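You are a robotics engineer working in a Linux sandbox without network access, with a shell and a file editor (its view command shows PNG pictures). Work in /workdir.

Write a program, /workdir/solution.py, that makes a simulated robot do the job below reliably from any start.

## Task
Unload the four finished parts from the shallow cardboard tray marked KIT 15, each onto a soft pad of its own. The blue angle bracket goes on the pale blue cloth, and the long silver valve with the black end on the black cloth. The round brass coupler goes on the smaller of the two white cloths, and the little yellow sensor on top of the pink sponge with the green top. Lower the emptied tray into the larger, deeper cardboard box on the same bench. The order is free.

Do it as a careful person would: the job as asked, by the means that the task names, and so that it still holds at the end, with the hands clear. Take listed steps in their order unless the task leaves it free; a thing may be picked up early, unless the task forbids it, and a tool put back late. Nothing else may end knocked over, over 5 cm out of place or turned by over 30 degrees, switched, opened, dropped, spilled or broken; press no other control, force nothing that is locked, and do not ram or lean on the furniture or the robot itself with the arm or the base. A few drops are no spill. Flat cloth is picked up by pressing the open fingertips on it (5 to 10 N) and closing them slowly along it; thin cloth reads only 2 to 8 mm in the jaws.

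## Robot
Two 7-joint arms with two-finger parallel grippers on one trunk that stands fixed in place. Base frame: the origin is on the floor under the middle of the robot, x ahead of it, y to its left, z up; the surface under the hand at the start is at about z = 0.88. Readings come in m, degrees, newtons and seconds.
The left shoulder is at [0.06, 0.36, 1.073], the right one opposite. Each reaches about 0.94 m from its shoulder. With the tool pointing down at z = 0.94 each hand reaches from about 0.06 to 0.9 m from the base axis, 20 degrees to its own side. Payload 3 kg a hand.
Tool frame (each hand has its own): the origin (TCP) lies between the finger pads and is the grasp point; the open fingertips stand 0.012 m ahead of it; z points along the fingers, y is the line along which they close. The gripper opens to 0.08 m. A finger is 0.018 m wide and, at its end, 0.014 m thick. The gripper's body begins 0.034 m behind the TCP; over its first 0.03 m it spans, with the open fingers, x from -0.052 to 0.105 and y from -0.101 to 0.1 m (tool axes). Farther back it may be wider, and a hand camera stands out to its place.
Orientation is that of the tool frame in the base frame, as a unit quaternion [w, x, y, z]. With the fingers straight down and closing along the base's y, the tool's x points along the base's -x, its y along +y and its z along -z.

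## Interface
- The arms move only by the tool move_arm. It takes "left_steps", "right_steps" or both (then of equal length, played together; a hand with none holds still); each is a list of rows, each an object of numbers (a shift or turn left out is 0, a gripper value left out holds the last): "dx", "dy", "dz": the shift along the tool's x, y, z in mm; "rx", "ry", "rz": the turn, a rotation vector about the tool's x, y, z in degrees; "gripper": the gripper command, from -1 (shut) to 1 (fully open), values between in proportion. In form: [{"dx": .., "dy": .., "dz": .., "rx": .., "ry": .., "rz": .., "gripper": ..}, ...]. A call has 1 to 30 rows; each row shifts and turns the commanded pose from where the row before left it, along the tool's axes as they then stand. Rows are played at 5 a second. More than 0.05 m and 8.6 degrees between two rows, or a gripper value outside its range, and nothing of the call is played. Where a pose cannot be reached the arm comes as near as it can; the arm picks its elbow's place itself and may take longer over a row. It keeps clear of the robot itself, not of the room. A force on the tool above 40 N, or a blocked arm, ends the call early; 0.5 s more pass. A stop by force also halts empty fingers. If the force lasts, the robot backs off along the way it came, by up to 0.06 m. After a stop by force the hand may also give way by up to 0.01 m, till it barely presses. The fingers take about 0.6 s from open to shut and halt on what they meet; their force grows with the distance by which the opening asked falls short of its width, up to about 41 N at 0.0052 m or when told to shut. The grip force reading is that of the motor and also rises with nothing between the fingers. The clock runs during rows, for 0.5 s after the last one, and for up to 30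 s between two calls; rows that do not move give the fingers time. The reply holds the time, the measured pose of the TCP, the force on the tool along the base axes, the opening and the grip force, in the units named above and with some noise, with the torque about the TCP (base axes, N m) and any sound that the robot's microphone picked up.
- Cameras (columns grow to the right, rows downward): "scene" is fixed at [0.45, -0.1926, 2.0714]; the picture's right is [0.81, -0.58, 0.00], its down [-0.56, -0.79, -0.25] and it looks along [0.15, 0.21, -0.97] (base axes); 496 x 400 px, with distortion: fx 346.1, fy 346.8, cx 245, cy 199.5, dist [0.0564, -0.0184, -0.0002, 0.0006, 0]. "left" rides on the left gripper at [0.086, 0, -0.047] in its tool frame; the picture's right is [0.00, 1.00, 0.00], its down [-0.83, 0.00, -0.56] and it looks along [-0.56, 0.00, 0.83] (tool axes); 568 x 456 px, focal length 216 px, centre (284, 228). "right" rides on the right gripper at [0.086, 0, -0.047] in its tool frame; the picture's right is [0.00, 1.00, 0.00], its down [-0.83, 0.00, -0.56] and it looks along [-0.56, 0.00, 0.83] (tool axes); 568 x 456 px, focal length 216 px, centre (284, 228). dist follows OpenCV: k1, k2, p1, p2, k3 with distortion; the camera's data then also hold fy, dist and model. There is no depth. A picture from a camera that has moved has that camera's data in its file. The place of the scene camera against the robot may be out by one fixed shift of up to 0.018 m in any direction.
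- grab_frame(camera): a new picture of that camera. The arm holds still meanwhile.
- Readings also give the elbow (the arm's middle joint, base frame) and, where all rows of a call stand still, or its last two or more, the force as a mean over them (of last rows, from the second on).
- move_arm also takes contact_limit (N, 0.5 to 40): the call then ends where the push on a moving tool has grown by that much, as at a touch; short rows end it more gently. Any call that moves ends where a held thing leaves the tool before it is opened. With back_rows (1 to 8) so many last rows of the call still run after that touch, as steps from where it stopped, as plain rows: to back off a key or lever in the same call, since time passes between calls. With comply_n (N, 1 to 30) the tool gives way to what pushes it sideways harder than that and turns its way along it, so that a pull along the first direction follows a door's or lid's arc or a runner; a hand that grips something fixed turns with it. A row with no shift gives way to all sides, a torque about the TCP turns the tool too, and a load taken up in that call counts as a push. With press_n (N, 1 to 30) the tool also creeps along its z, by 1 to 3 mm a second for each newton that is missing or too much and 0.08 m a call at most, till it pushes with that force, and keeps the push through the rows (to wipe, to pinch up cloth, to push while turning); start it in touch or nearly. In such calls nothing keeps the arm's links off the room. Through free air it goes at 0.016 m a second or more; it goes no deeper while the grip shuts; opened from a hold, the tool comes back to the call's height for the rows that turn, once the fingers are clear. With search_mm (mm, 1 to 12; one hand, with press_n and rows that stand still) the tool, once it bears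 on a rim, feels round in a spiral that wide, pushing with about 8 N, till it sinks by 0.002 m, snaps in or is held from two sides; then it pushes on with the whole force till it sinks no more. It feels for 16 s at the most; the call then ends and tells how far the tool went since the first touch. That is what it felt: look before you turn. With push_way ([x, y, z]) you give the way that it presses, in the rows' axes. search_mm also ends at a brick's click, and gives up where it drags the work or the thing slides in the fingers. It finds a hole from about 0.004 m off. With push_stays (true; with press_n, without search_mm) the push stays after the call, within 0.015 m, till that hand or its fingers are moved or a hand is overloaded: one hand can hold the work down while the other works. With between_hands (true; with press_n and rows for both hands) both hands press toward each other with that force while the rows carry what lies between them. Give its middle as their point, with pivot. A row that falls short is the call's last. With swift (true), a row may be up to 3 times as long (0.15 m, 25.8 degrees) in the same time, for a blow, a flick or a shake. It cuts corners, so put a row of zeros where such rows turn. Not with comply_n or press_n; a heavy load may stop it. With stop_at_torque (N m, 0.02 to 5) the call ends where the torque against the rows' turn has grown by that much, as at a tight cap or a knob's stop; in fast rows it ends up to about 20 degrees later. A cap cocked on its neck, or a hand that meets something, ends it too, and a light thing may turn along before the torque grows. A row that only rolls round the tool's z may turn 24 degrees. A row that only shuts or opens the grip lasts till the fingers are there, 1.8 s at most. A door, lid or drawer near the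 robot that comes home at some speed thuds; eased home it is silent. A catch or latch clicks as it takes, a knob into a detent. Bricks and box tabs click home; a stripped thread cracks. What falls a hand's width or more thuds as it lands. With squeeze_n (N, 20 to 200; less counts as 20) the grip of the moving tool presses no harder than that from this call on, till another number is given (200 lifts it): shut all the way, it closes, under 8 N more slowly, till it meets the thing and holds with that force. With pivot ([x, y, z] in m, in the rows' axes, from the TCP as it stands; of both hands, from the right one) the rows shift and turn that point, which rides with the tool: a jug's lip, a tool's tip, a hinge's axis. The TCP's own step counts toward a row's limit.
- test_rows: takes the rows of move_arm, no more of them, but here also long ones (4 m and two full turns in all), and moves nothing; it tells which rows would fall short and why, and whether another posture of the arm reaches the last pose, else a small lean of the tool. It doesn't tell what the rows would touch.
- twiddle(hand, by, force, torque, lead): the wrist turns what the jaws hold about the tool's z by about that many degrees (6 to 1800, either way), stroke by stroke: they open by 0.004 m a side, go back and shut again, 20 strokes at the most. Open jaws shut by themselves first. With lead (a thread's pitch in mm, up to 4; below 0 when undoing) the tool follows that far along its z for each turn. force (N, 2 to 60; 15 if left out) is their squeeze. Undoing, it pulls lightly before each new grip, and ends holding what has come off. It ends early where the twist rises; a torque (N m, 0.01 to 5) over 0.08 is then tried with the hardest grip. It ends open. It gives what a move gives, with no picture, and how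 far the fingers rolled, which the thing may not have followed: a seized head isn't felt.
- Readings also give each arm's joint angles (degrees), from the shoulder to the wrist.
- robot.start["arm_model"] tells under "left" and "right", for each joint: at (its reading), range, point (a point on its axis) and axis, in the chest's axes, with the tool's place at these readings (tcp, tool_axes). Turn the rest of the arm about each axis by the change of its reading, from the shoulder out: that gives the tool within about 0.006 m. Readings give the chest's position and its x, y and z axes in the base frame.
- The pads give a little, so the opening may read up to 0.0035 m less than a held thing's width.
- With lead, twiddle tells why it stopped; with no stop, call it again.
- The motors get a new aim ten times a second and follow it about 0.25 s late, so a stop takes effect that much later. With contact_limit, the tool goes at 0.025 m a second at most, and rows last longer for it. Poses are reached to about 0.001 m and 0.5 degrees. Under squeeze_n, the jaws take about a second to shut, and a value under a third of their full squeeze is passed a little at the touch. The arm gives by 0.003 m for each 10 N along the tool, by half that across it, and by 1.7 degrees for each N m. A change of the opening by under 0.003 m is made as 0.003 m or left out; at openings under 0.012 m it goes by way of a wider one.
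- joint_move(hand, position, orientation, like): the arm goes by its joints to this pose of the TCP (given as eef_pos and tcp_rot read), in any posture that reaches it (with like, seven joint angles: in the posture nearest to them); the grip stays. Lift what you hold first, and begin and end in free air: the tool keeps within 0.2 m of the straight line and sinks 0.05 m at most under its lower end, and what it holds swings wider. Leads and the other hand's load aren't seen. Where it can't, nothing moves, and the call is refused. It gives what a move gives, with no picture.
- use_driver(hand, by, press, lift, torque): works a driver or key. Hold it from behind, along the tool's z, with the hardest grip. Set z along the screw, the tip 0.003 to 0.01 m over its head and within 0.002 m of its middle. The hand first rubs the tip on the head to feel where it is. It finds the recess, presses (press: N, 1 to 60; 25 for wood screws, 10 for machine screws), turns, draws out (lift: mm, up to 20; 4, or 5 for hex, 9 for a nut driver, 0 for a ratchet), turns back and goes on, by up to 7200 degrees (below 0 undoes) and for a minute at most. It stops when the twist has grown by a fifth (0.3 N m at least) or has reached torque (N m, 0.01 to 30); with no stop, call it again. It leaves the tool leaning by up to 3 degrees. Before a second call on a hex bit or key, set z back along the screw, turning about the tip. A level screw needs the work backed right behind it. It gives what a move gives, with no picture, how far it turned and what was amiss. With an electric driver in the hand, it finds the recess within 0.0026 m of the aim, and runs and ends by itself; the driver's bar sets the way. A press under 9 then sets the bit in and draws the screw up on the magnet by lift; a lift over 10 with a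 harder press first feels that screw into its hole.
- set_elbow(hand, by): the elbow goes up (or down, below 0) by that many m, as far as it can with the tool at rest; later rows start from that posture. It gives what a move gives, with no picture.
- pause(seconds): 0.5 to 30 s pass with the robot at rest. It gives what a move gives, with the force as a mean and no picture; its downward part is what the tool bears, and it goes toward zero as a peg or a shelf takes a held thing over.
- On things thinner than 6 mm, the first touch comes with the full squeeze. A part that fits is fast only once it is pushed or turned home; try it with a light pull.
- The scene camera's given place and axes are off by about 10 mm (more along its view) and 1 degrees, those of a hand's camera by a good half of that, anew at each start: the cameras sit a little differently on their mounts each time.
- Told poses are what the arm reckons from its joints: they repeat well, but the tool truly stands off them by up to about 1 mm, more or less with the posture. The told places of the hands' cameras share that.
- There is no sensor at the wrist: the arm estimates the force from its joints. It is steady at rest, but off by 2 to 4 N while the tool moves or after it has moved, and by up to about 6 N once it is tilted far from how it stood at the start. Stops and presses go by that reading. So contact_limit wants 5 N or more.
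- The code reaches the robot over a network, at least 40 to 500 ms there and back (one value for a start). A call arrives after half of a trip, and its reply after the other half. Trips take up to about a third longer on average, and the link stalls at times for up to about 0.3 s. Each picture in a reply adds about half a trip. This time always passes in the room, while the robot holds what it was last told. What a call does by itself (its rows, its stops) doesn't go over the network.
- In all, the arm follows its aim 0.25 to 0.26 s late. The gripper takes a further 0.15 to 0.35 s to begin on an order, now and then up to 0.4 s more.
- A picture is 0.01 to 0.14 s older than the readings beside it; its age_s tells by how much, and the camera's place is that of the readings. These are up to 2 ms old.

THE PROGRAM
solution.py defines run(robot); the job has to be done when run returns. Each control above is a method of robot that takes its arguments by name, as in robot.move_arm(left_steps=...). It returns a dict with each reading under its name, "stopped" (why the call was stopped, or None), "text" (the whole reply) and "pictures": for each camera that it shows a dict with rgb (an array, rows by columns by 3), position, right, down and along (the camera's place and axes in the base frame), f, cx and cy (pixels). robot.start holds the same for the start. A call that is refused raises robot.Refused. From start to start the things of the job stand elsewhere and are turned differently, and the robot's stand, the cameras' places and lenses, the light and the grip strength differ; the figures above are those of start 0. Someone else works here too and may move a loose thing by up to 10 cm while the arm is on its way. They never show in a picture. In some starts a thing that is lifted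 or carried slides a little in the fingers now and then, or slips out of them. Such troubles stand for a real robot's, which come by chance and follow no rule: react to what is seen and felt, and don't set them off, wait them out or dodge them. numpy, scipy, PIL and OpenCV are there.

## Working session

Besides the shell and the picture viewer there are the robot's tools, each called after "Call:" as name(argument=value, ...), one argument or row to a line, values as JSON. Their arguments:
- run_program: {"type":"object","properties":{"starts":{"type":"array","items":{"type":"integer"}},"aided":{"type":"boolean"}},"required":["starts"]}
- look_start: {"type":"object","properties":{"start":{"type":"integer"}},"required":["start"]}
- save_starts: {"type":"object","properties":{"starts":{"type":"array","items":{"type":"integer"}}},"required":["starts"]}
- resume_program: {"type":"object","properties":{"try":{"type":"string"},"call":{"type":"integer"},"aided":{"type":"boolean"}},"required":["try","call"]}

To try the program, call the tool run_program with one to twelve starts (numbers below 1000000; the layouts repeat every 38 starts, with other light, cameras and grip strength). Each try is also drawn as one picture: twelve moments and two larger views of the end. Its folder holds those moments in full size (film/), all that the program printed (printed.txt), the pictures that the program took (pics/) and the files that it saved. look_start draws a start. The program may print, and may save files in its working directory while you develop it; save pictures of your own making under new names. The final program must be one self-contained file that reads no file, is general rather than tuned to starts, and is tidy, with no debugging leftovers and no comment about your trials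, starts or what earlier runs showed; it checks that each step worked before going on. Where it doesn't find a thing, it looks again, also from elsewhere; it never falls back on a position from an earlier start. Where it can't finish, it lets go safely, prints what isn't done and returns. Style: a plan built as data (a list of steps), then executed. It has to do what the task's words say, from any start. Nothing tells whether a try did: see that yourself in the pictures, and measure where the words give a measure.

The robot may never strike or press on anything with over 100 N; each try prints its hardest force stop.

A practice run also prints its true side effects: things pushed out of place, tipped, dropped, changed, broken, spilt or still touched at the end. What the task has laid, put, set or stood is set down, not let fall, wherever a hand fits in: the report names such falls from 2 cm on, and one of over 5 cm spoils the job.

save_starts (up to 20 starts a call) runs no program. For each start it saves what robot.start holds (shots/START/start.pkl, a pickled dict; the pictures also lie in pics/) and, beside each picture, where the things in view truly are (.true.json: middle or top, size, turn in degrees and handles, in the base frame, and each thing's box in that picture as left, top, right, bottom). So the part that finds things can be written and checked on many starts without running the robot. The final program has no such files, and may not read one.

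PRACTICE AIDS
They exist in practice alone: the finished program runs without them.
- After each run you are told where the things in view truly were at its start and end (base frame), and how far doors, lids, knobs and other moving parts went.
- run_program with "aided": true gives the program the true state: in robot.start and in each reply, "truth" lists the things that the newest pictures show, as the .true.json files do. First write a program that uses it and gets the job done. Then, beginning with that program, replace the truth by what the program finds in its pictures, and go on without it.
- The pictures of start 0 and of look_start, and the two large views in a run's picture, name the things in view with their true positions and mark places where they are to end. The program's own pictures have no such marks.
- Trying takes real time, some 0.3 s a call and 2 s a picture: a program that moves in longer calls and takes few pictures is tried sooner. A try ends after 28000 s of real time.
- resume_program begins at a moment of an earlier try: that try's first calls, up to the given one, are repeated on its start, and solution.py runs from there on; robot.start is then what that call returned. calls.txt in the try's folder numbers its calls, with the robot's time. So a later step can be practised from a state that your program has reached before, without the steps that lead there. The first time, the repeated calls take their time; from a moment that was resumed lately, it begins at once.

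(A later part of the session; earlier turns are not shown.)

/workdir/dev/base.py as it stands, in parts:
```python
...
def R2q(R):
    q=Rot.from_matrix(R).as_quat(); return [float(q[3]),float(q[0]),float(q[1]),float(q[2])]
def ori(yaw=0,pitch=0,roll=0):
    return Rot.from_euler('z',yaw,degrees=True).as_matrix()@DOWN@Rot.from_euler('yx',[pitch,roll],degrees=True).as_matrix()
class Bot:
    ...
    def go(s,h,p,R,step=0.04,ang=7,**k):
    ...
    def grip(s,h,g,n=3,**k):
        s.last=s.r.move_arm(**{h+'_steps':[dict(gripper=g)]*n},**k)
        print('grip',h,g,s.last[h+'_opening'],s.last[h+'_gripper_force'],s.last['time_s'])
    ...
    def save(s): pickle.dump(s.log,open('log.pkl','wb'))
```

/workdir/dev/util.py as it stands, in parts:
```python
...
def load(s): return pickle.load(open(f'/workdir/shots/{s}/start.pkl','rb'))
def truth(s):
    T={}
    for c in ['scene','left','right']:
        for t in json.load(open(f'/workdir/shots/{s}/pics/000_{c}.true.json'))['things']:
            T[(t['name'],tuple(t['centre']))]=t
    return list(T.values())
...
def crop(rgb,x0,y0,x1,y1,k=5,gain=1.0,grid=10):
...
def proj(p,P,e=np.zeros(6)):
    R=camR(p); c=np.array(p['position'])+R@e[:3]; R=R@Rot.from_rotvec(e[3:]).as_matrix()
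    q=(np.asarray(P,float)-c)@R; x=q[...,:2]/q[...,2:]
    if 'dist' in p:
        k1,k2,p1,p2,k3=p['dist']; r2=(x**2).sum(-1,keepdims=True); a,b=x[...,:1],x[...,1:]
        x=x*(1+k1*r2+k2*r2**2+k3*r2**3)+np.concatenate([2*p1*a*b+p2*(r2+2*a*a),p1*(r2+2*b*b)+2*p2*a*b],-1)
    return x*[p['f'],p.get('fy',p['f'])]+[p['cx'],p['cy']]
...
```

```bash
cd /workdir; cat > dev/col.py <<'E'
import sys; sys.path.insert(0,'/workdir/dev')
from util import *
np.set_printoptions(suppress=True,linewidth=200,precision=2)
E=pickle.load(open('/workdir/tmp/E.pkl','rb'))
def feat(rgb):
    L=np.log(cv2.GaussianBlur(rgb.astype(np.float32),(0,0),0.7)+4)
    F=np.dstack([L.max(2),L[...,0]-L[...,1],L[...,1]-L[...,2]])
    s=F[::4,::4].reshape(-1,3); s=s[s[:,0]>np.percentile(s[:,0],35)]
    c=np.zeros(3)
    for r in(.25,.15,.1):
        k=np.hypot(*(s[:,1:]-c[1:]).T)<r; c=np.median(s[k],0)
    return F-c,c
S={};WB=[]
for s in range(28):
    d=load(s);T=truth(s); N={t['name']:t for t in T}
    sq=sorted([t for t in T if t['name']=='test square'],key=lambda t:abs(t['centre'][1]-N['shop rag']['centre'][1]))
    tr=N['kit box']; Rz=Rot.from_euler('z',tr['yaw'],degrees=True).as_matrix(); c=np.array(tr['centre'])*[1,1,0]
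    loc=lambda pts:np.array(pts,float)@Rz.T+c
    g=np.array([[a,b,0] for a in(-1,0,1) for b in(-1,0,1)],float)
    P={'pale':sq[0]['centre']+g*.06,'blackcloth':sq[1]['centre']+g*.06,'rag':N['shop rag']['centre']+g*.04,
       'card_floor':loc([[0,0,.884],[0,.02,.884],[.01,.04,.884],[-.01,-.01,.884]]),'box':N['shipping box']['centre']+g*.06,
       'blue':N['angle bracket']['centre']+g*.005-[0,0,.01],'yellow':N['proximity sensor']['centre']+g*.005+[0,0,.011]+Rz@[-.007,0,0],
       'silver':N['solenoid valve']['centre']+np.array([[x,y,.006] for x in(-.025,-.003) for y in(-.008,0,.008)])@Rz.T,
       'bench':(np.array(sq[0]['centre'])+sq[1]['centre'])/2+np.array([[0,y,0] for y in np.arange(-.3,.3,.03)])+Rz@[0,-.15,0]}
    if len(sq)>2: P['white']=sq[2]['centre']+g*.06
    if 'scouring sponge' in N: P['green']=N['scouring sponge']['centre']+g*.012+[0,0,.016]
    for h in('left','right','scene'):
        p=d['pictures'][h]; F,cw=feat(p['rgb']); WB.append(cw); H,W=F.shape[:2]
        for k,X in P.items():
            u=np.round(proj(p,X,E[s,h])).astype(int); ok=(u[:,0]>1)&(u[:,0]<W-1)&(u[:,1]>1)&(u[:,1]<(H-1 if h=='scene' else 275))&((X-p['position'])@p['along']>0)
            if ok.sum()>=3: S.setdefault((k,h=='scene'),[]).append(np.median(F[u[ok,1],u[ok,0]],0))
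print(np.percentile(WB,[0,10,50,90,100],axis=0).T)
for k in sorted(S):
    a=np.array(S[k]); print(f'{k[0]:11s}',int(k[1]),len(a),*np.percentile(a,[2,15,50,85,98],axis=0).T)
E
timeout 300 python3 dev/col.py
```

```text
[[ 4.56  4.62  4.76  4.96  5.07]
 [-0.05  0.    0.05  0.09  0.12]
 [-0.03  0.01  0.06  0.11  0.16]]
bench       0 53 [-0.18 -0.1  -0.    0.13  0.17] [0.01 0.02 0.03 0.06 0.18] [-0.06 -0.02 -0.01 -0.    0.15]
bench       1 28 [-0.06 -0.    0.06  0.15  0.21] [0.01 0.02 0.02 0.03 0.05] [-0.04 -0.03 -0.01 -0.    0.  ]
blackcloth  0 45 [-1.14 -1.06 -1.   -0.92 -0.88] [-0.03 -0.02 -0.01 -0.01  0.  ] [-0.1  -0.08 -0.06 -0.05 -0.04]
blackcloth  1 28 [-1.18 -1.16 -1.08 -1.01 -0.86] [-0.03 -0.02 -0.01  0.    0.01] [-0.09 -0.06 -0.05 -0.04 -0.03]
blue        0 55 [-0.65 -0.34 -0.19 -0.08 -0.03] [-0.74 -0.57 -0.44 -0.32 -0.29] [-0.63 -0.58 -0.52 -0.47 -0.46]
blue        1 28 [-0.44 -0.37 -0.3  -0.22 -0.14] [-0.49 -0.47 -0.44 -0.38 -0.33] [-0.55 -0.54 -0.53 -0.5  -0.47]
box         0 39 [-0.11 -0.04  0.05  0.13  0.18] [0.22 0.23 0.23 0.24 0.24] [0.33 0.35 0.37 0.38 0.4 ]
box         1 28 [-0.19 -0.09 -0.04  0.02  0.13] [-0.01  0.04  0.23  0.24  0.25] [-0.04  0.05  0.38  0.39  0.4 ]
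card_floor  0 55 [-0.02  0.01  0.07  0.13  0.19] [0.2  0.21 0.22 0.23 0.23] [0.31 0.34 0.36 0.37 0.38]
card_floor  1 28 [-0.17 -0.1  -0.04  0.02  0.05] [0.21 0.22 0.22 0.23 0.23] [0.34 0.36 0.37 0.38 0.38]
green       0 26 [-0.82 -0.67 -0.6  -0.46 -0.41] [-0.64 -0.62 -0.51 -0.35 -0.33] [0.21 0.24 0.33 0.4  0.42]
green       1 27 [-0.92 -0.85 -0.73 -0.63 -0.38] [-0.64 -0.63 -0.61 -0.58 -0.01] [-0.02  0.37  0.4   0.41  0.43]
pale        0 48 [0.19 0.23 0.32 0.43 0.48] [-0.09 -0.09 -0.08 -0.08 -0.07] [-0.14 -0.11 -0.09 -0.09 -0.08]
pale        1 28 [-0.    0.13  0.25  0.3   0.39] [-0.08 -0.08 -0.08 -0.06 -0.03] [-0.12 -0.1  -0.09 -0.08 -0.04]
rag         0 25 [0.3  0.34 0.41 0.45 0.47] [-0.01 -0.01 -0.    0.    0.01] [-0.03 -0.    0.01  0.02  0.03]
rag         1 28 [0.05 0.24 0.31 0.4  0.43] [-0.   -0.    0.    0.01  0.01] [-0.01  0.01  0.02  0.03  0.03]
silver      0 51 [-0.17 -0.11  0.02  0.2   0.3 ] [-0.02 -0.01  0.01  0.08  0.14] [-0.03 -0.02  0.    0.13  0.29]
silver      1 28 [-0.19 -0.14 -0.02  0.09  0.13] [-0.    0.    0.02  0.04  0.05] [-0.02 -0.    0.03  0.06  0.09]
white       0 7 [0.4  0.41 0.45 0.48 0.51] [-0.02 -0.01 -0.01 -0.01 -0.01] [-0.04 -0.01 -0.   -0.   -0.  ]
white       1 7 [0.18 0.25 0.32 0.42 0.43] [-0.01 -0.01 -0.01 -0.   -0.  ] [-0.03 -0.01  0.    0.01  0.01]
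yellow      0 52 [0.23 0.28 0.35 0.4  0.43] [0.22 0.24 0.26 0.27 0.28] [0.69 0.84 1.03 1.23 1.41]
yellow      1 28 [0.11 0.17 0.25 0.3  0.33] [0.25 0.26 0.27 0.28 0.28] [0.89 0.95 1.07 1.2  1.31]
```

```bash
cd /workdir; cat >> dev/util.py <<'E'
def box(x0,x1,y0,y1,z0,z1): return np.array([[x,y,z] for z in(z0,z1) for x,y in((x0,y0),(x1,y0),(x1,y1),(x0,y1))],float)
def prism(cx,cy,r,z0,z1,n=12): 
    a=np.arange(n)*2*np.pi/n; return np.array([[cx+r*np.cos(t),cy+r*np.sin(t),z] for z in(z0,z1) for t in a])
def wire(im,p,P,e,o=(0,0),k=1,col=(0,255,0)):
    n=len(P)//2
    for i in range(n):
        for a,b in((i,(i+1)%n),(n+i,n+(i+1)%n))+(((i,i+n),) if n<7 else ()):
            X=P[a]+np.linspace(0,1,25)[:,None]*(P[b]-P[a]); X=X[(X-p['position'])@p['along']>0.03]
            if len(X)>1: cv2.polylines(im,[(((proj(p,X,e)-o+.5)*k-.5)*16).clip(-1e6,1e6).astype(np.int32)],False,col,1,cv2.LINE_AA,4)
def place(P,c,yaw): return P@Rot.from_euler('z',yaw,degrees=True).as_matrix().T+c
E
cat > dev/ov.py <<'E'
import sys; sys.path.insert(0,'/workdir/dev')
from util import *
L=pickle.load(open('/workdir/runs/003_start0/log.pkl','rb')); e=pickle.load(open('/workdir/tmp/e0.pkl','rb'))[:6]
P=[r['pictures']['right'] for r in L if 'right' in r['pictures']]
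M={'b':([.663,-.037,.884],[box(-.03,.03,-.025,.025,0,.005),box(-.03,.03,.02,.025,0,.045)]),
 's':([.738,-.032,.884],[box(-.027,.015,-.013,.013,0,.022),box(.015,.027,-.006,.006,.005,.017)]),
 'v':([.741,.078,.884],[box(-.052,.02,-.013,.013,0,.026),box(.02,.052,-.015,.015,0,.03),box(.026,.046,-.01,.01,.03,.04)]),
 'c':([.666,.073,.884],[prism(0,0,.0135,0,.01,6),prism(0,0,.012,.022,.038)])}
rows=[]
for n,ids in(('b',(2,6,7,14)),('s',(2,6,7,14)),('v',(3,5,7,8)),('c',(3,5,7,15))):
    r=[]
    for i in ids:
        p=P[i]; c,S=M[n]; u=proj(p,np.array(c)+[0,0,.018],e); h=70 if n in'bv' else 42; x0,y0=(u-h).astype(int).clip(0); k=420//(2*h)
        im=crop(p['rgb'],x0,y0,x0+2*h,y0+2*h,k,1.8,0)
        for s in S: wire(im,p,place(s,c,90),e,(x0,y0),k)
        r.append(im)
    rows.append(np.hstack(r))
cv2.imwrite('/workdir/tmp/a.png',np.vstack(rows))
E
python3 dev/ov.py
```

```text
(no output)
```

View /workdir/tmp/a.png

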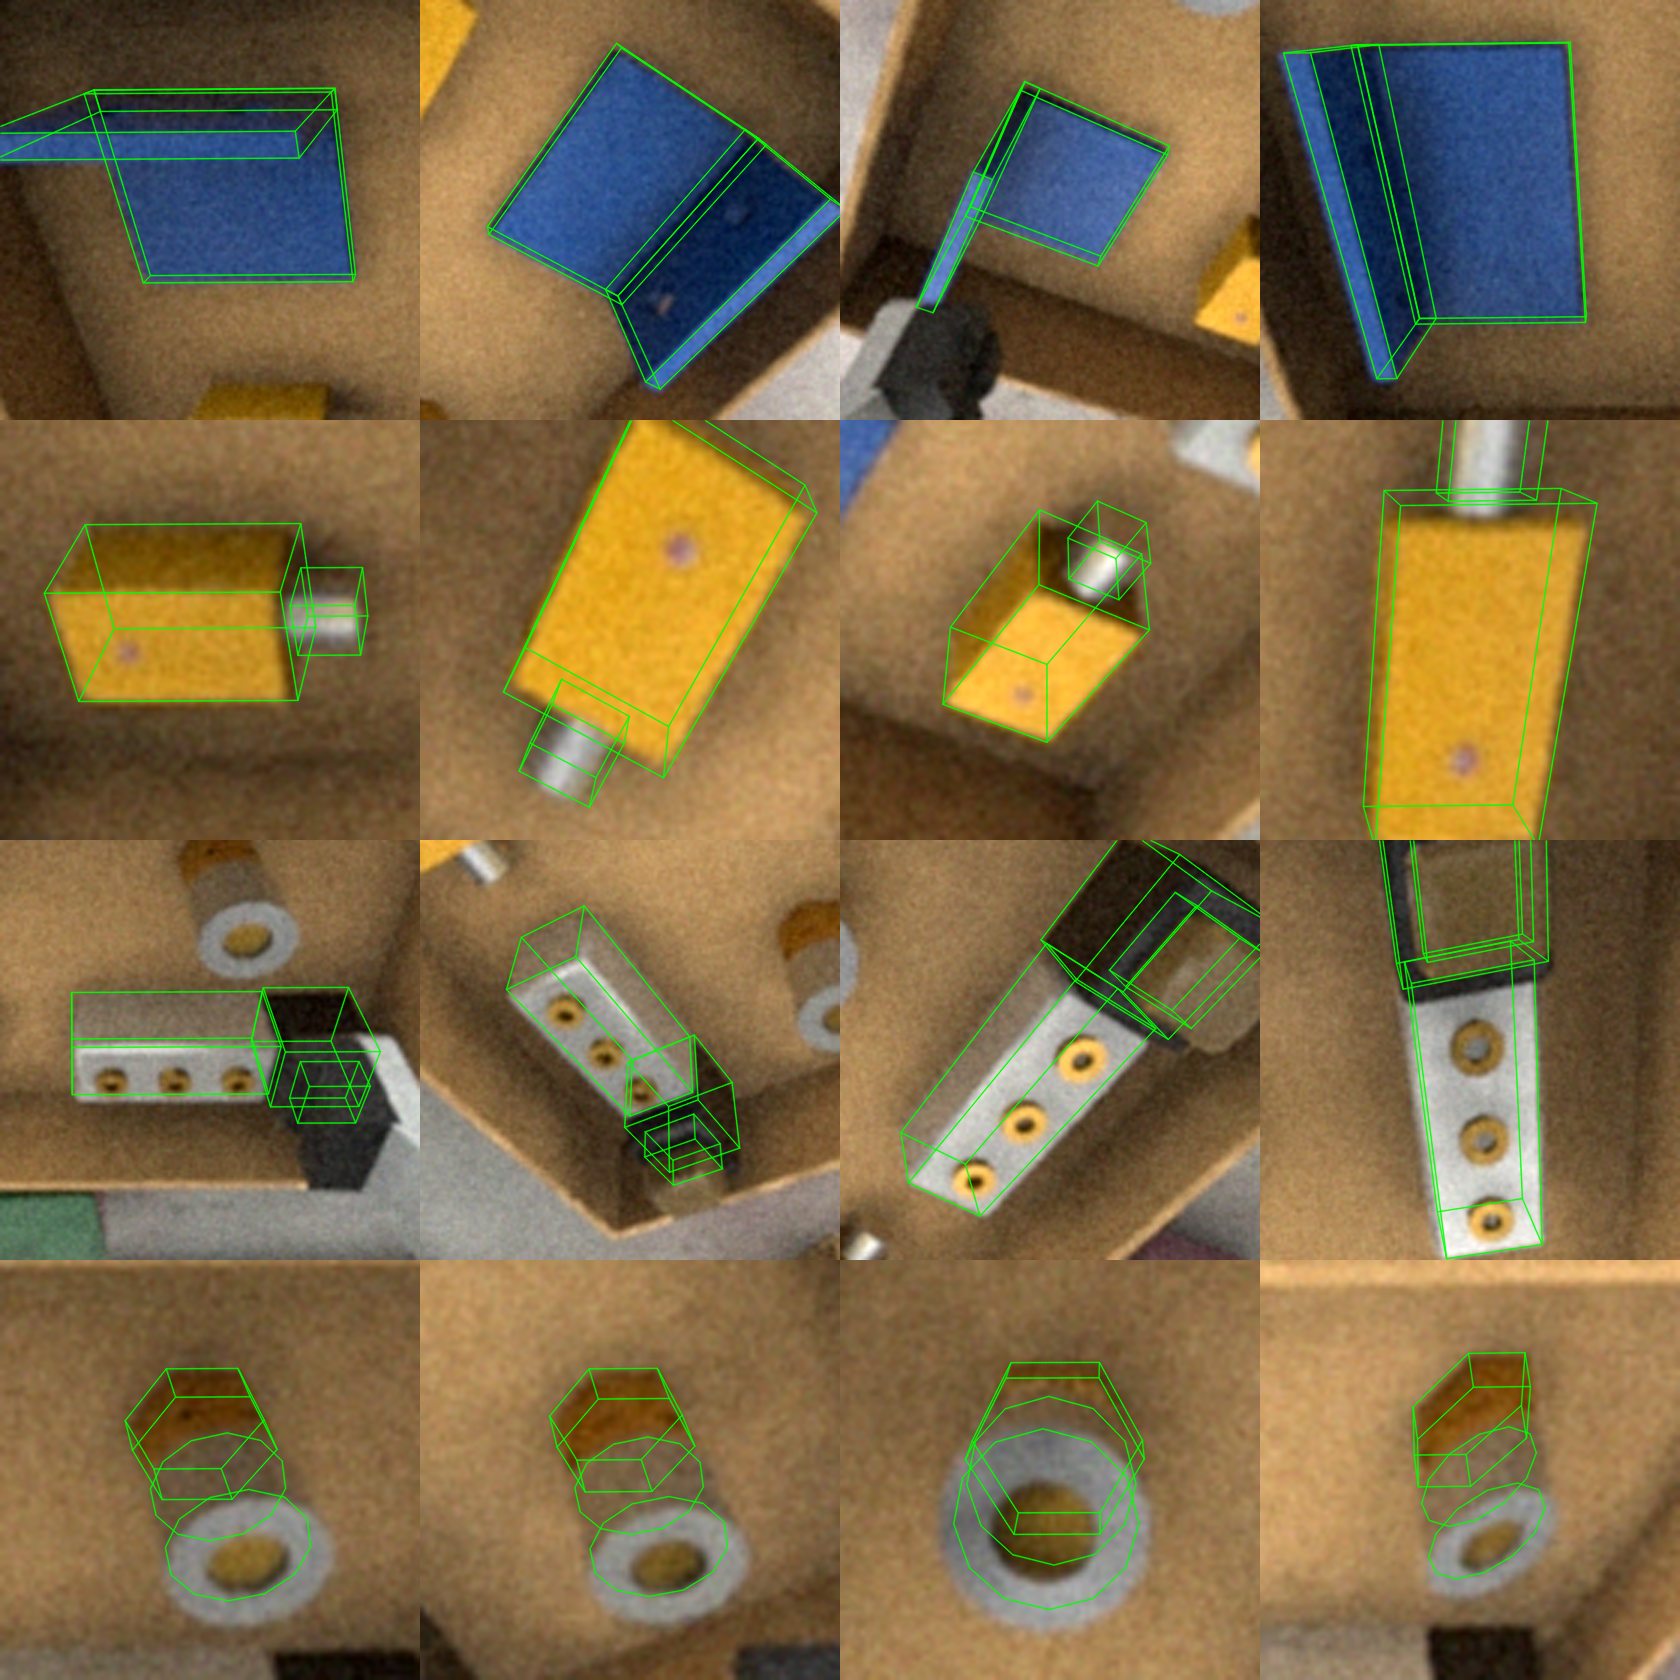

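```bash
cd /workdir; cat > dev/ov2.py <<'E'
import sys; sys.path.insert(0,'/workdir/dev')
from util import *
L=pickle.load(open('/workdir/runs/003_start0/log.pkl','rb')); e=pickle.load(open('/workdir/tmp/e0.pkl','rb'))[:6]
E=pickle.load(open('/workdir/tmp/E.pkl','rb'))
P=[r['pictures']['right'] for r in L if 'right' in r['pictures']]
S=[box(.51,.79,-.635,-.365,.88,.98),box(.51,.76,-.63,-.37,.98,1.135)]
R=[box(.94,1.0,-1.2,.7,.88,.98)]
SH=[box(.75,1.0,-1.2,.7,1.53,1.56)]
def bench(s):
    t=[t for t in truth(s) if t['name']=='shop rag'][0]; back=t['centre'][0]>.6
    return lambda X:place(X-[.357,-.318,0],np.array(t['centre'])*[1,1,0],180*back)
V=[(P[0],e,0),(P[12],e,0),(P[13],e,0),(P[15],e,0)]+[(load(s)['pictures'][h],E[s,h],s) for s,h in((20,'left'),(23,'left'),(18,'scene'),(21,'scene'),(8,'scene'))]
ims=[]
for p,x,s in V:
    im=cv2.copyMakeBorder(crop(p['rgb'],0,0,600,600,1,1.5,0),0,456-p['rgb'].shape[0],0,568-p['rgb'].shape[1],0)
    f=bench(s)
    for b in S: wire(im,p,f(b),x)
    for b in R: wire(im,p,f(b),x,col=(255,0,255))
    for b in SH: wire(im,p,f(b),x,col=(0,255,255))
    ims.append(im)
cv2.imwrite('/workdir/tmp/a.png',np.vstack([np.hstack(ims[i:i+3]) for i in(0,3,6)]))
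E
python3 dev/ov2.py
```

```text
(no output)
```

View /workdir/tmp/a.png

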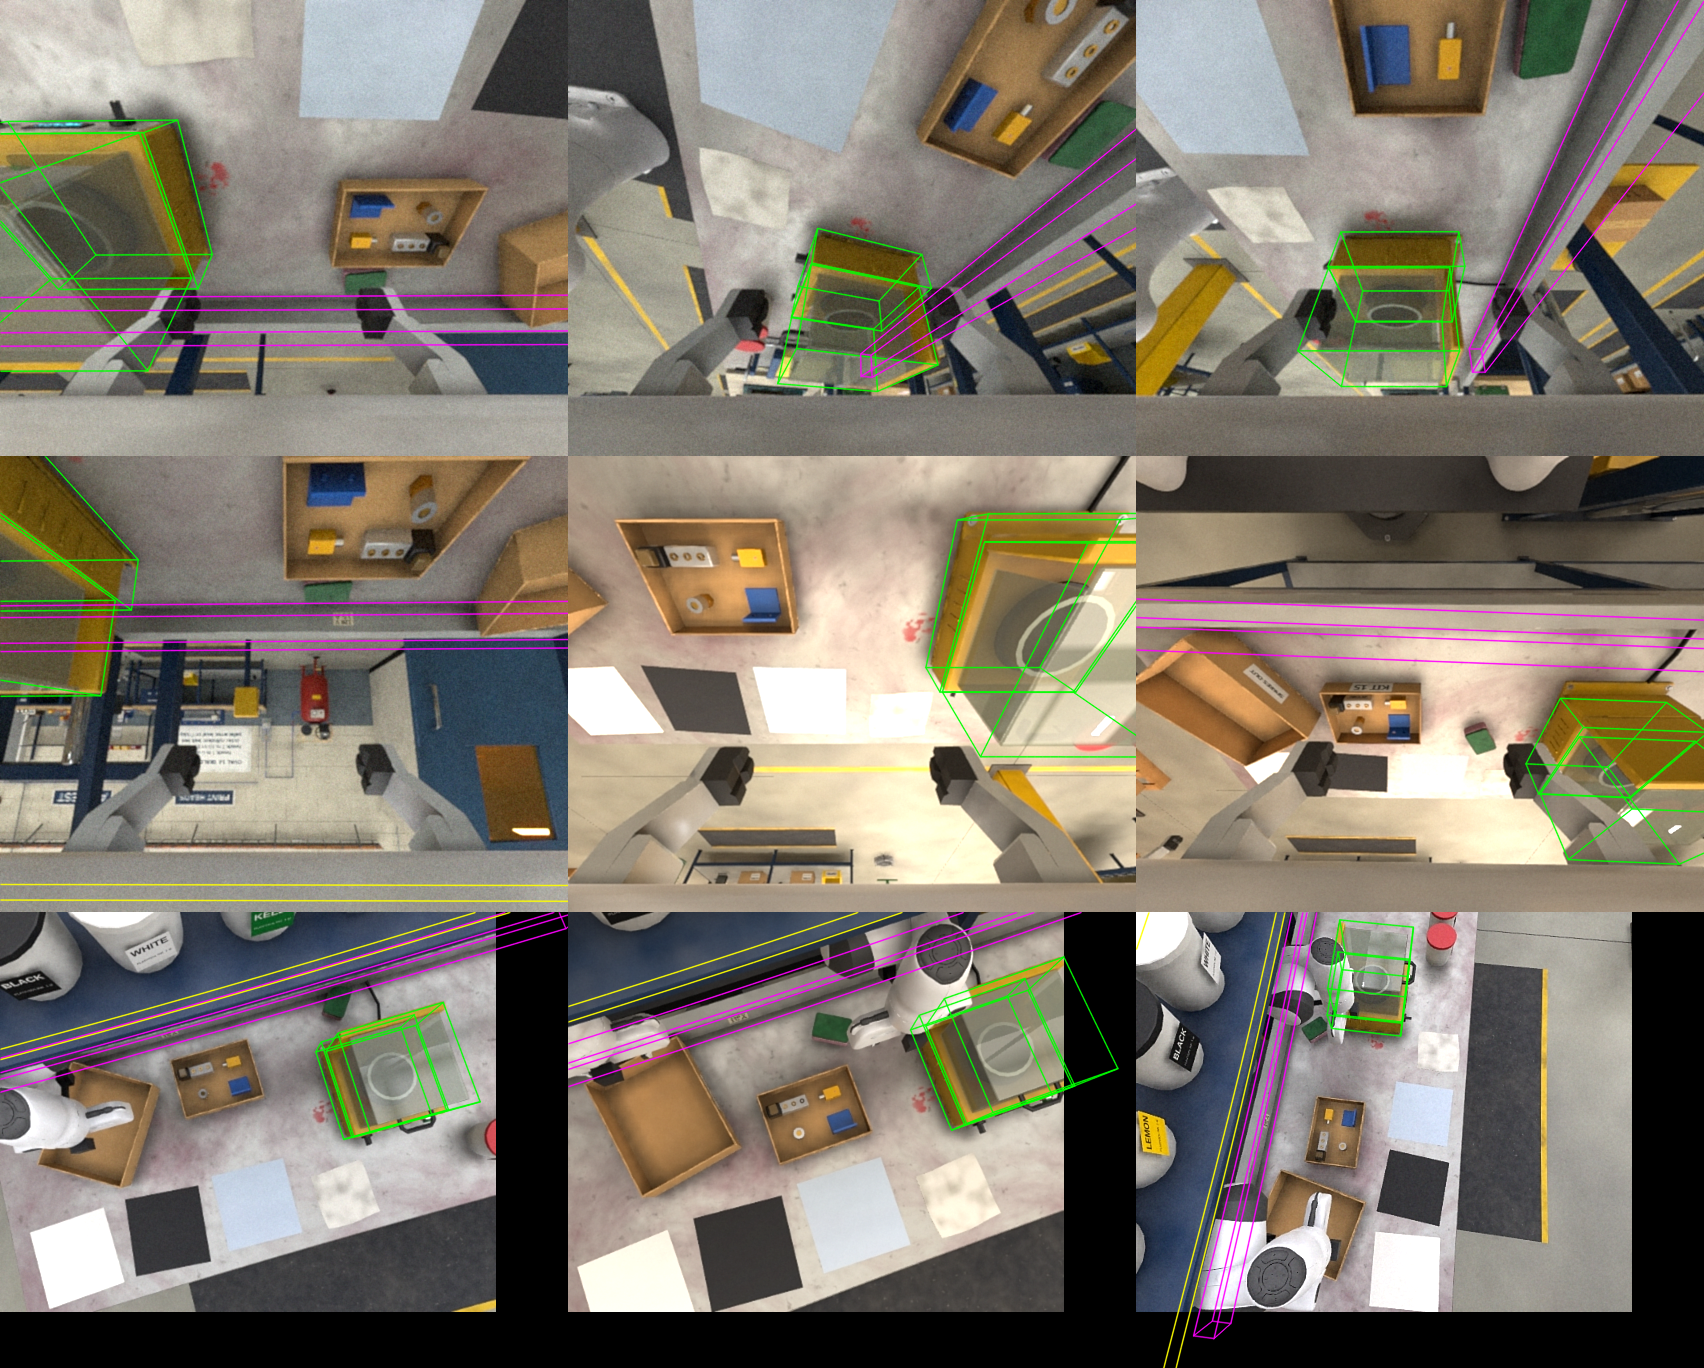

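```bash
cd /workdir; cat > dev/ov3.py <<'E'
import sys; sys.path.insert(0,'/workdir/dev')
from util import *
L=pickle.load(open('/workdir/runs/003_start0/log.pkl','rb')); e=pickle.load(open('/workdir/tmp/e0.pkl','rb'))[:6]
E=pickle.load(open('/workdir/tmp/E.pkl','rb'))
P=[r['pictures']['right'] for r in L if 'right' in r['pictures']]
def bench(s):
    t=[t for t in truth(s) if t['name']=='shop rag'][0]; back=t['centre'][0]>.6
    return lambda X:place(X-[.357,-.318,0],np.array(t['centre'])*[1,1,0],180*back)
def heat(V,xs,zs,ys,fn):
    X=np.stack(np.meshgrid(xs,ys,zs,indexing='ij'),-1); acc=[]
    for p,x,s in V:
        Y=bench(s)(X.reshape(-1,3)); u=proj(p,Y,x); H,W=p['rgb'].shape[:2]
        ok=((Y-p['position'])@p['along']>.03)&(u[:,0]>2)&(u[:,0]<W-2)&(u[:,1]>2)&(u[:,1]<(H-2 if 'dist' in p else 390))
        g=fn(p['rgb']); v=np.where(ok,map_coordinates(g,u.T[::-1],order=1),np.nan).reshape(X.shape[:3])
        acc.append(np.nanmedian(v,1))
    return np.array(acc)
def grad(g):
    g=cv2.GaussianBlur(g,(0,0),1); return np.hypot(cv2.Sobel(g,-1,1,0),cv2.Sobel(g,-1,0,1))
import warnings; warnings.simplefilter('ignore')
xs=np.arange(.6,1.0,.002); zs=np.arange(1.35,1.75,.002)
a=heat([(load(s)['pictures']['scene'],E[s,'scene'],s) for s in range(28)],xs,zs,np.arange(-.4,.5,.05),lambda r:np.minimum(grad(np.log((r[...,2]+5.)/(r[...,0]+5.)).astype(np.float32)),1))
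A=np.nansum(a,0); i=np.unravel_index(cv2.GaussianBlur(A,(0,0),2).argmax(),A.shape); print('shelf',xs[i[0]],zs[i[1]])
xs2=np.arange(.88,1.08,.001); zs2=np.arange(.85,1.05,.001)
b=heat([(p,e,0) for p in P],xs2,zs2,np.arange(-.3,.3,.02),lambda r:np.minimum(grad(np.log(r.mean(2)+5.).astype(np.float32)),.5))
B=np.nansum(b,0)
f=lambda A:cv2.resize((A.T[::-1]/A.max()*255).astype(np.uint8),(600,600))
cv2.imwrite('/workdir/tmp/a.png',np.hstack([f(A),f(B)]))
E
python3 dev/ov3.py
```

```text
shelf 0.7260000000000001 1.5660000000000003
```

View /workdir/tmp/a.png

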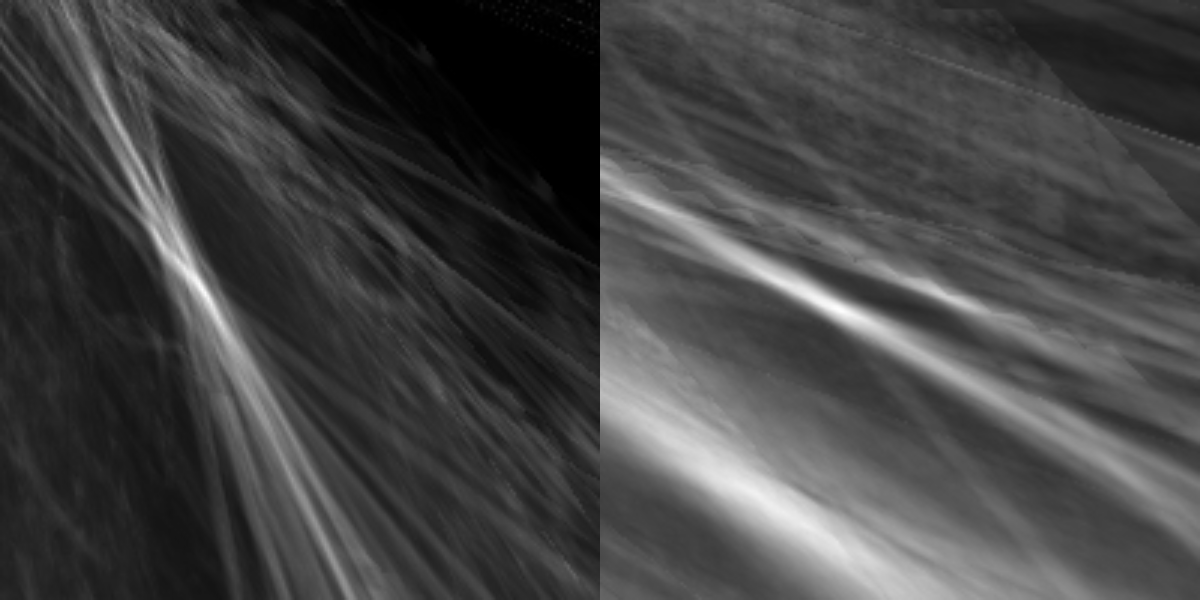

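```bash
cd /workdir
cat > dev/kin.py <<'E'
import numpy as np
from scipy.spatial.transform import Rotation


def turn(axis, angle):
    """Rotation matrices about one axis, for an angle or an array of angles (radians)."""
    x, y, z = axis
    k = np.array([[0, -z, y], [z, 0, -x], [-y, x, 0]], float)
    angle = np.asarray(angle, float)[..., None, None]
    return np.eye(3) + np.sin(angle) * k + (1 - np.cos(angle)) * (k @ k)


def frame(rotation=np.eye(3), position=(0, 0, 0)):
    rotation, position = np.asarray(rotation, float), np.asarray(position, float)
    pose = np.zeros(np.broadcast_shapes(rotation.shape[:-2], position.shape[:-1]) + (4, 4))
    pose[..., :3, :3], pose[..., :3, 3], pose[..., 3, 3] = rotation, position, 1
    return pose


def apply(pose, points):
    return points @ np.swapaxes(pose[..., :3, :3], -1, -2) + pose[..., None, :3, 3]


class Kin:
    def __init__(self, start, side):
        model = start['arm_model'][side]
        chest = frame(np.array(start['chest axes']).T, start['chest position'])
        self.points = apply(chest, np.array(model['point']))
        axes = np.array(model['axis']) @ chest[:3, :3].T
        self.axes = axes / np.linalg.norm(axes, axis=1)[:, None]
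        self.zero = np.radians(model['at'])
        self.low, self.high = np.radians(model['range']).T
        self.tool = chest @ frame(Rotation.from_matrix(np.array(model['tool_axes']).T).as_matrix(), model['tcp'])
        self.side = side

    def links(self, q):
        pose, out = np.eye(4), []
        for i in range(7):
            rotation = turn(self.axes[i], q[..., i] - self.zero[i])
            pose = pose @ frame(rotation, self.points[i] - rotation @ self.points[i])
            out.append(pose)
        return np.stack(out, -3)

    def fk(self, q):
        return self.links(q)[..., 6, :, :] @ self.tool

    def solve(self, goals, q, steps=25):
        q = np.array(np.broadcast_to(q, (len(goals), 7)))
        free = [0, 1, 3, 4, 5, 6]
        for _ in range(steps):
            links = self.links(q)
            tool = links[:, 6] @ self.tool
            axes = np.einsum('nkij,kj->nki', links[..., :3, :3], self.axes)
            points = np.einsum('nkij,kj->nki', links[..., :3, :3], self.points) + links[..., :3, 3]
            jac = np.concatenate([np.cross(axes, tool[:, None, :3, 3] - points), 0.3 * axes], -1)[:, free]
            twist = Rotation.from_matrix(goals[:, :3, :3] @ tool[:, :3, :3].transpose(0, 2, 1)).as_rotvec()
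            miss = np.c_[goals[:, :3, 3] - tool[:, :3, 3], 0.3 * twist]
            step = np.linalg.solve(jac @ jac.transpose(0, 2, 1) + 1e-4 * np.eye(6), jac @ miss[..., None])[..., 0]
            q[:, free] += step / np.maximum(1, np.abs(step).max(1, keepdims=True) / 0.5)
            q[:, 6] = (q[:, 6] - self.low[6] + 0.28) % (2 * np.pi) + self.low[6] - 0.28
        return q, np.linalg.norm(miss, axis=1)
E
cat dev/base.py dev/kin.py > solution.py; cat >> solution.py <<'E'
def jm(b,K,h,p,R,q3=0):
    q0=np.radians(b.last[h+'_joint angles']); s=np.radians([0,20,q3,90,0,80,0.])
    q,e=K[h].solve(frame(R,p)[None],s)
    t=time.time();t0=b.last['time_s']
    try:
        b.last=b.r.joint_move(hand=h,position=[float(x) for x in p],orientation=R2q(R),like=[float(x) for x in np.degrees(q[0])])
    except b.r.Refused as x: print('refused',x); return
    b.cmd[h]=(np.array(p,float),R)
    qq=np.radians(b.last[h+'_joint angles'])
    print('jm',h,p,b.last[h+'_eef_pos'],np.round(np.degrees(q[0]),1),b.last[h+'_joint angles'],'e',e.round(4),'dt',round(b.last['time_s']-t0,1),'dq',np.degrees(abs(q[0]-q0)).max().round(),'fkerr',np.round(K[h].fk(qq)[:3,3]-b.last[h+'_eef_pos'],4),b.last['stopped'],round(time.time()-t,1),b.last[h+'_wrist_force'])
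def run(robot):
    b=Bot(robot); K={h:Kin(robot.start,h) for h in('left','right')}
    def pic(c):
        r=b.pic(c); b.log[-1]['state']={k:v for k,v in b.last.items() if k not in('pictures','truth')}
    jm(b,K,'right',[0.5,-0.15,1.15],ori(0)); print(b.last['text'][-400:])
    jm(b,K,'left',[0.5,0.2,1.1],ori(-90,-40)); pic('left'); pic('scene')
    jm(b,K,'right',[0.5,-0.1,1.1],ori(90)); pic('left')
    jm(b,K,'right',[0.5,-0.1,1.1],ori(180)); pic('left'); pic('scene')
    jm(b,K,'right',[0.5,-0.1,1.1],ori(0)); pic('left')
    jm(b,K,'right',[0.5,-0.1,1.1],ori(0),35); pic('scene')
    jm(b,K,'left',[0.35,0.42,1.18],ori(0))
    jm(b,K,'right',[0.85,-0.01,1.0],ori(200,28)); pic('right'); pic('scene')
    b.go('right',[0.85,-0.01,0.96],ori(200,28),contact_limit=6)
    b.go('right',[0.85,-0.01,0.914],ori(200,28),step=0.002,contact_limit=6); print(b.last['text'][:300]); pic('right')
    b.grip('right',-1)
    b.go('right',[0.85,-0.01,1.0],ori(200,28))
    b.go('right',[0.85,-0.01,0.93],ori(200,28),contact_limit=6)
    b.go('right',[0.85,-0.01,0.91],ori(200,28),step=0.002,contact_limit=6); print(b.last['text'][:300])
    b.go('right',[0.85,-0.01,1.0],ori(200,28))
    jm(b,K,'right',[0.45,-0.15,1.0],ori(0)); pic('right')
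    b.save()
E
```

```text
(no output)
```

Call:
run_program(
  starts=[0],
)

```text
start 0: the program ran to its end; ended at 55 s after 27 calls; force stops 0; side effects: none; picture: runs/004_start0/film.png
truly, at the start (base frame, m): angle bracket middle [0.663, -0.037, 0.906], turned 90.0 degrees; test square middle [0.4, -0.06, 0.88], its own corners [[0.293, 0.053, 0.88], [0.287, -0.166, 0.88], [0.507, -0.173, 0.88], [0.513, 0.047, 0.88]], 100% lying open; solenoid valve middle [0.741, 0.078, 0.904], turned 90.0 degrees; test square middle [0.4, 0.21, 0.88], its own corners [[0.3, 0.33, 0.88], [0.28, 0.111, 0.88], [0.499, 0.091, 0.88], [0.519, 0.31, 0.88]], 100% lying open; air coupler middle [0.666, 0.073, 0.903], turned 90.0 degrees; shop rag middle [0.357, -0.318, 0.881], its own corners [[0.442, -0.394, 0.881], [0.433, -0.237, 0.881], [0.276, -0.243, 0.881], [0.285, -0.4, 0.881]], 100% lying open; proximity sensor middle [0.738, -0.032, 0.895], turned 90.0 degrees; scouring sponge middle [0.854, -0.009, 0.896]; kit box middle [0.7, 0.022, 0.902], turned 90.0 degrees; shipping box middle [0.769, 0.451, 0.925], turned -61.0 degrees; mixer hood middle [0.61, -0.5, 1.083], turned to -0.0 degrees (shut 0.0, open 80.0); ink mixer speed dial middle [0.496, -0.415, 0.936], turned to -0.0 degrees (shut 0.0, open 60.0); mixer turntable middle [0.64, -0.5, 0.992], turned to 0.0 degrees (shut 0.0, open 360.0); test square middle [0.4, 0.48, 0.88], its own corners [[0.285, 0.585, 0.88], [0.295, 0.365, 0.88], [0.515, 0.375, 0.88], [0.505, 0.595, 0.88]], 100% lying open
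truly, at the end (base frame, m): angle bracket middle [0.663, -0.037, 0.906], turned 90.0 degrees; test square middle [0.4, -0.06, 0.88], its own corners [[0.293, 0.053, 0.88], [0.287, -0.166, 0.88], [0.507, -0.173, 0.88], [0.513, 0.047, 0.88]], 100% lying open; solenoid valve middle [0.741, 0.078, 0.904], turned 90.0 degrees; test square middle [0.4, 0.21, 0.88], its own corners [[0.3, 0.33, 0.88], [0.28, 0.111, 0.88], [0.499, 0.091, 0.88], [0.519, 0.31, 0.88]], 100% lying open; air coupler middle [0.666, 0.073, 0.903], turned 90.0 degrees; shop rag middle [0.357, -0.318, 0.881], its own corners [[0.442, -0.394, 0.881], [0.433, -0.237, 0.881], [0.276, -0.243, 0.881], [0.285, -0.4, 0.881]], 100% lying open; proximity sensor middle [0.738, -0.032, 0.895], turned 90.0 degrees; scouring sponge middle [0.839, 0.021, 0.896]; kit box middle [0.7, 0.022, 0.902], turned 90.0 degrees; shipping box middle [0.769, 0.451, 0.925], turned -61.0 degrees; ink mixer speed dial middle [0.496, -0.415, 0.936], turned to -0.0 degrees (shut 0.0, open 60.0); test square middle [0.4, 0.48, 0.88], its own corners [[0.285, 0.585, 0.88], [0.295, 0.365, 0.88], [0.515, 0.375, 0.88], [0.505, 0.595, 0.88]], 100% lying open; mixer hood middle [0.61, -0.5, 1.083], turned to -0.0 degrees (shut 0.0, open 80.0); mixer turntable middle [0.64, -0.5, 0.992], turned to 0.0 degrees (shut 0.0, open 360.0)
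truly, parts that move: mixer hood turns from 0 (shut) to 80 (open) degrees: -0 at the start, -0 to -0 on the way, -0 at the end; ink mixer speed dial turns from 0 (shut) to 60 (open) degrees: -0 at the start, -0 to -0 on the way, -0 at the end; mixer turntable turns from 0 (shut) to 360 (open) degrees: 0 at the start, 0 to 0 on the way, 0 at the end
04  0.0005] None 4.6 [2.0, -1.5, -0.6]
pic scene 1.4
jm left [0.35, 0.42, 1.18] [0.35, 0.4204, 1.1802] [-11.7 -48.5   0.  144.4   0.   84.1 -11.8] [-11.4, -48.8, -0.3, 144.5, -0.2, 84.0, -11.6] e [0.] dt 3.3 dq 94.0 fkerr [-0.0005 -0.0001  0.0004] None 8.9 [1.1, -1.3, -0.9]
jm right [0.85, -0.01, 1.0] [0.8501, -0.0104, 0.9996] [  24.1   52.5    0.    58.1   -3.    41.5 -174.1] [22.8, 52.6, 2.1, 58.1, -5.1, 41.6, -173.4] e [0.] dt 5.5 dq 201.0 fkerr [ 0.0002 -0.001  -0.0007] None 15.2 [0.4, 0.7, -0.5]
pic right 1.6
pic scene 1.5
go right [ 0.85 -0.01  0.96] [0.8501, -0.0099, 0.9598] None 30.4 [1.6, -1.3, 1.6] 0.0801 [22.7, 55.0, 2.3, 59.6, -5.7, 37.6, -172.8] 6.7 []
go right [ 0.85  -0.01   0.914] [0.8515, -0.009, 0.9176] None 35.6 [2.4, 0.2, 6.1] 0.0801 [22.6, 58.8, 2.4, 59.4, -6.5, 33.7, -172.2] 28.4 []
time_s: 35.6
left_eef_pos: [0.3499, 0.4202, 1.1803]
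left_tcp_rot: [0.002, 0.001, 1.0, 0.0]
left_wrist_force: [0.3, 0.3, 0.1]
left_torque: [0.02, 0.04, 0.14]
left_opening: 0.0801
left_gripper_force: 0.1
left_joint angles: [-11.3, -48.7, -0.3, 144.5, -0.2, 84.0, -11.6]
left_elbow: [-0.1197, 0.3242, 1.
pic right 3.2
grip right -1 0.0006 5.0 41.9
go right [ 0.85 -0.01  1.  ] [0.8501, -0.0101, 0.9687] stopped in row 3 (right hand): the held thing left the tool; the commanded pose is now the measured one 43.2 [1.8, -0.8, 0.4] 0.0 [22.1, 54.2, 3.3, 60.0, -7.1, 37.7, -172.2] 9.5 []
go right [ 0.85 -0.01  0.93] [0.8498, -0.0098, 0.9298] None 45.4 [1.6, -0.2, -0.3] 0.0 [22.0, 57.1, 3.3, 60.5, -7.7, 34.3, -171.6] 8.7 []
go right [ 0.85 -0.01  0.91] [0.8509, -0.0098, 0.9221] stopped in row 9 (right hand): the force on the tool changed by as much as was asked; the commanded pose now lies on the row's line, as far along as the tool got 47.9 [1.9, -1.0, 2.6] 0.0 [21.8, 58.4, 3.7, 59.1, -7.8, 35.0, -171.8] 14.9 []
time_s: 47.9
left_eef_pos: [0.3499, 0.4202, 1.1803]
left_tcp_rot: [0.002, 0.001, 1.0, 0.0]
left_wrist_force: [0.1, 0.2, 1.8]
left_torque: [-0.03, 0.07, 0.12]
left_opening: 0.0801
left_gripper_force: 0.0
left_joint angles: [-11.3, -48.7, -0.3, 144.5, -0.2, 84.0, -11.6]
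left_elbow: [-0.1197, 0.3242, 1
go right [ 0.85 -0.01  1.  ] [0.8486, -0.01, 0.9976] None 49.0 [1.5, -0.9, -0.9] 0.0 [21.2, 52.4, 4.9, 58.7, -8.1, 41.3, -171.9] 8.5 []
jm right [0.45, -0.15, 1.0] [0.45, -0.1505, 1.0] [ 28.3 -12.4   0.  143.9  -0.   48.6  28.3] [27.0, -12.6, 1.2, 144.1, 0.5, 48.3, 27.9] e [0.] dt 5.6 dq 200.0 fkerr [ 0.     -0.0002  0.    ] None 12.6 [0.6, -0.8, -1.1]
pic right 1.7
```

```bash
cd /workdir; cat > dev/ov4.py <<'E'
import sys; sys.path.insert(0,'/workdir/dev')
from util import *
from kin import *
L=pickle.load(open('/workdir/runs/004_start0/log.pkl','rb')); E=pickle.load(open('/workdir/tmp/E.pkl','rb'))
st=load(0); K={h:Kin(st,h) for h in('left','right')}
def spheres(k):
    P,A=k.points,k.axes; s=1 if k.side=='right' else -1
    up=np.sign(A[6]@(P[6]-k.tool[:3,3]))*A[6]; out=[]
    for t in(0,.33,.66): out.append((1,P[1]+t*(P[2]-P[1]),.07))
    for o in(-.06,0,.06): out.append((2,P[3]+o*A[3],.06))
    for t in(.2,.4,.6,.8,1): out.append((4,P[4]*t+(1-t)*P[3],.058))
    for t in(.6,.8,1): out.append((4,P[4]*t+(1-t)*P[3]+s*.075*A[5],.05))
    T=k.tool[:3,3]
    for z in(.125,.17,.215,.245): out.append((5,T+up*z,.048))
    return out
ims=[]
for i in(0,2,3,5,1,4,6,8):
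    r=L[i]; c=list(r['pictures'])[0]; p=r['pictures'][c]; e=E[0,c]
    im=crop(p['rgb'],0,0,600,600,1,1.4,0)
    for h in('left','right'):
        if h==c: continue
        q=np.radians(r['state'][h+'_joint angles']); lk=K[h].links(q)
        for j,x,rad in spheres(K[h]):
            X=apply(lk[j],x[None])[0]; d=(X-p['position'])@p['along']
            if d>.1 and c=='scene': cv2.circle(im,tuple(proj(p,X,e).astype(int)),int(rad*p['f']/d),(0,0,255),1)
        T=K[h].fk(q)
        if c!='scene':
            wire(im,p,apply(T,box(-.052,.105,-.1,.1,-.064,-.034)),e,col=(0,255,255))
            wire(im,p,apply(T,box(-.03,.03,-.1,.1,-.11,-.034)),e)
    if c!='scene':
        u=proj(p,K['right'].fk(np.radians(r['state']['right_joint angles']))[:3,3]+[0,0,.08],e).astype(int)
        im=cv2.resize(im[max(0,u[1]-110):u[1]+110,max(0,u[0]-125):u[0]+125],(496,400),interpolation=cv2.INTER_CUBIC)[::-1,::-1]
    ims.append(im)
cv2.imwrite('/workdir/tmp/a.png',np.vstack([np.hstack(ims[:4]),np.hstack(ims[4:])]))
E
python3 dev/ov4.py
```

```text
(no output)
```

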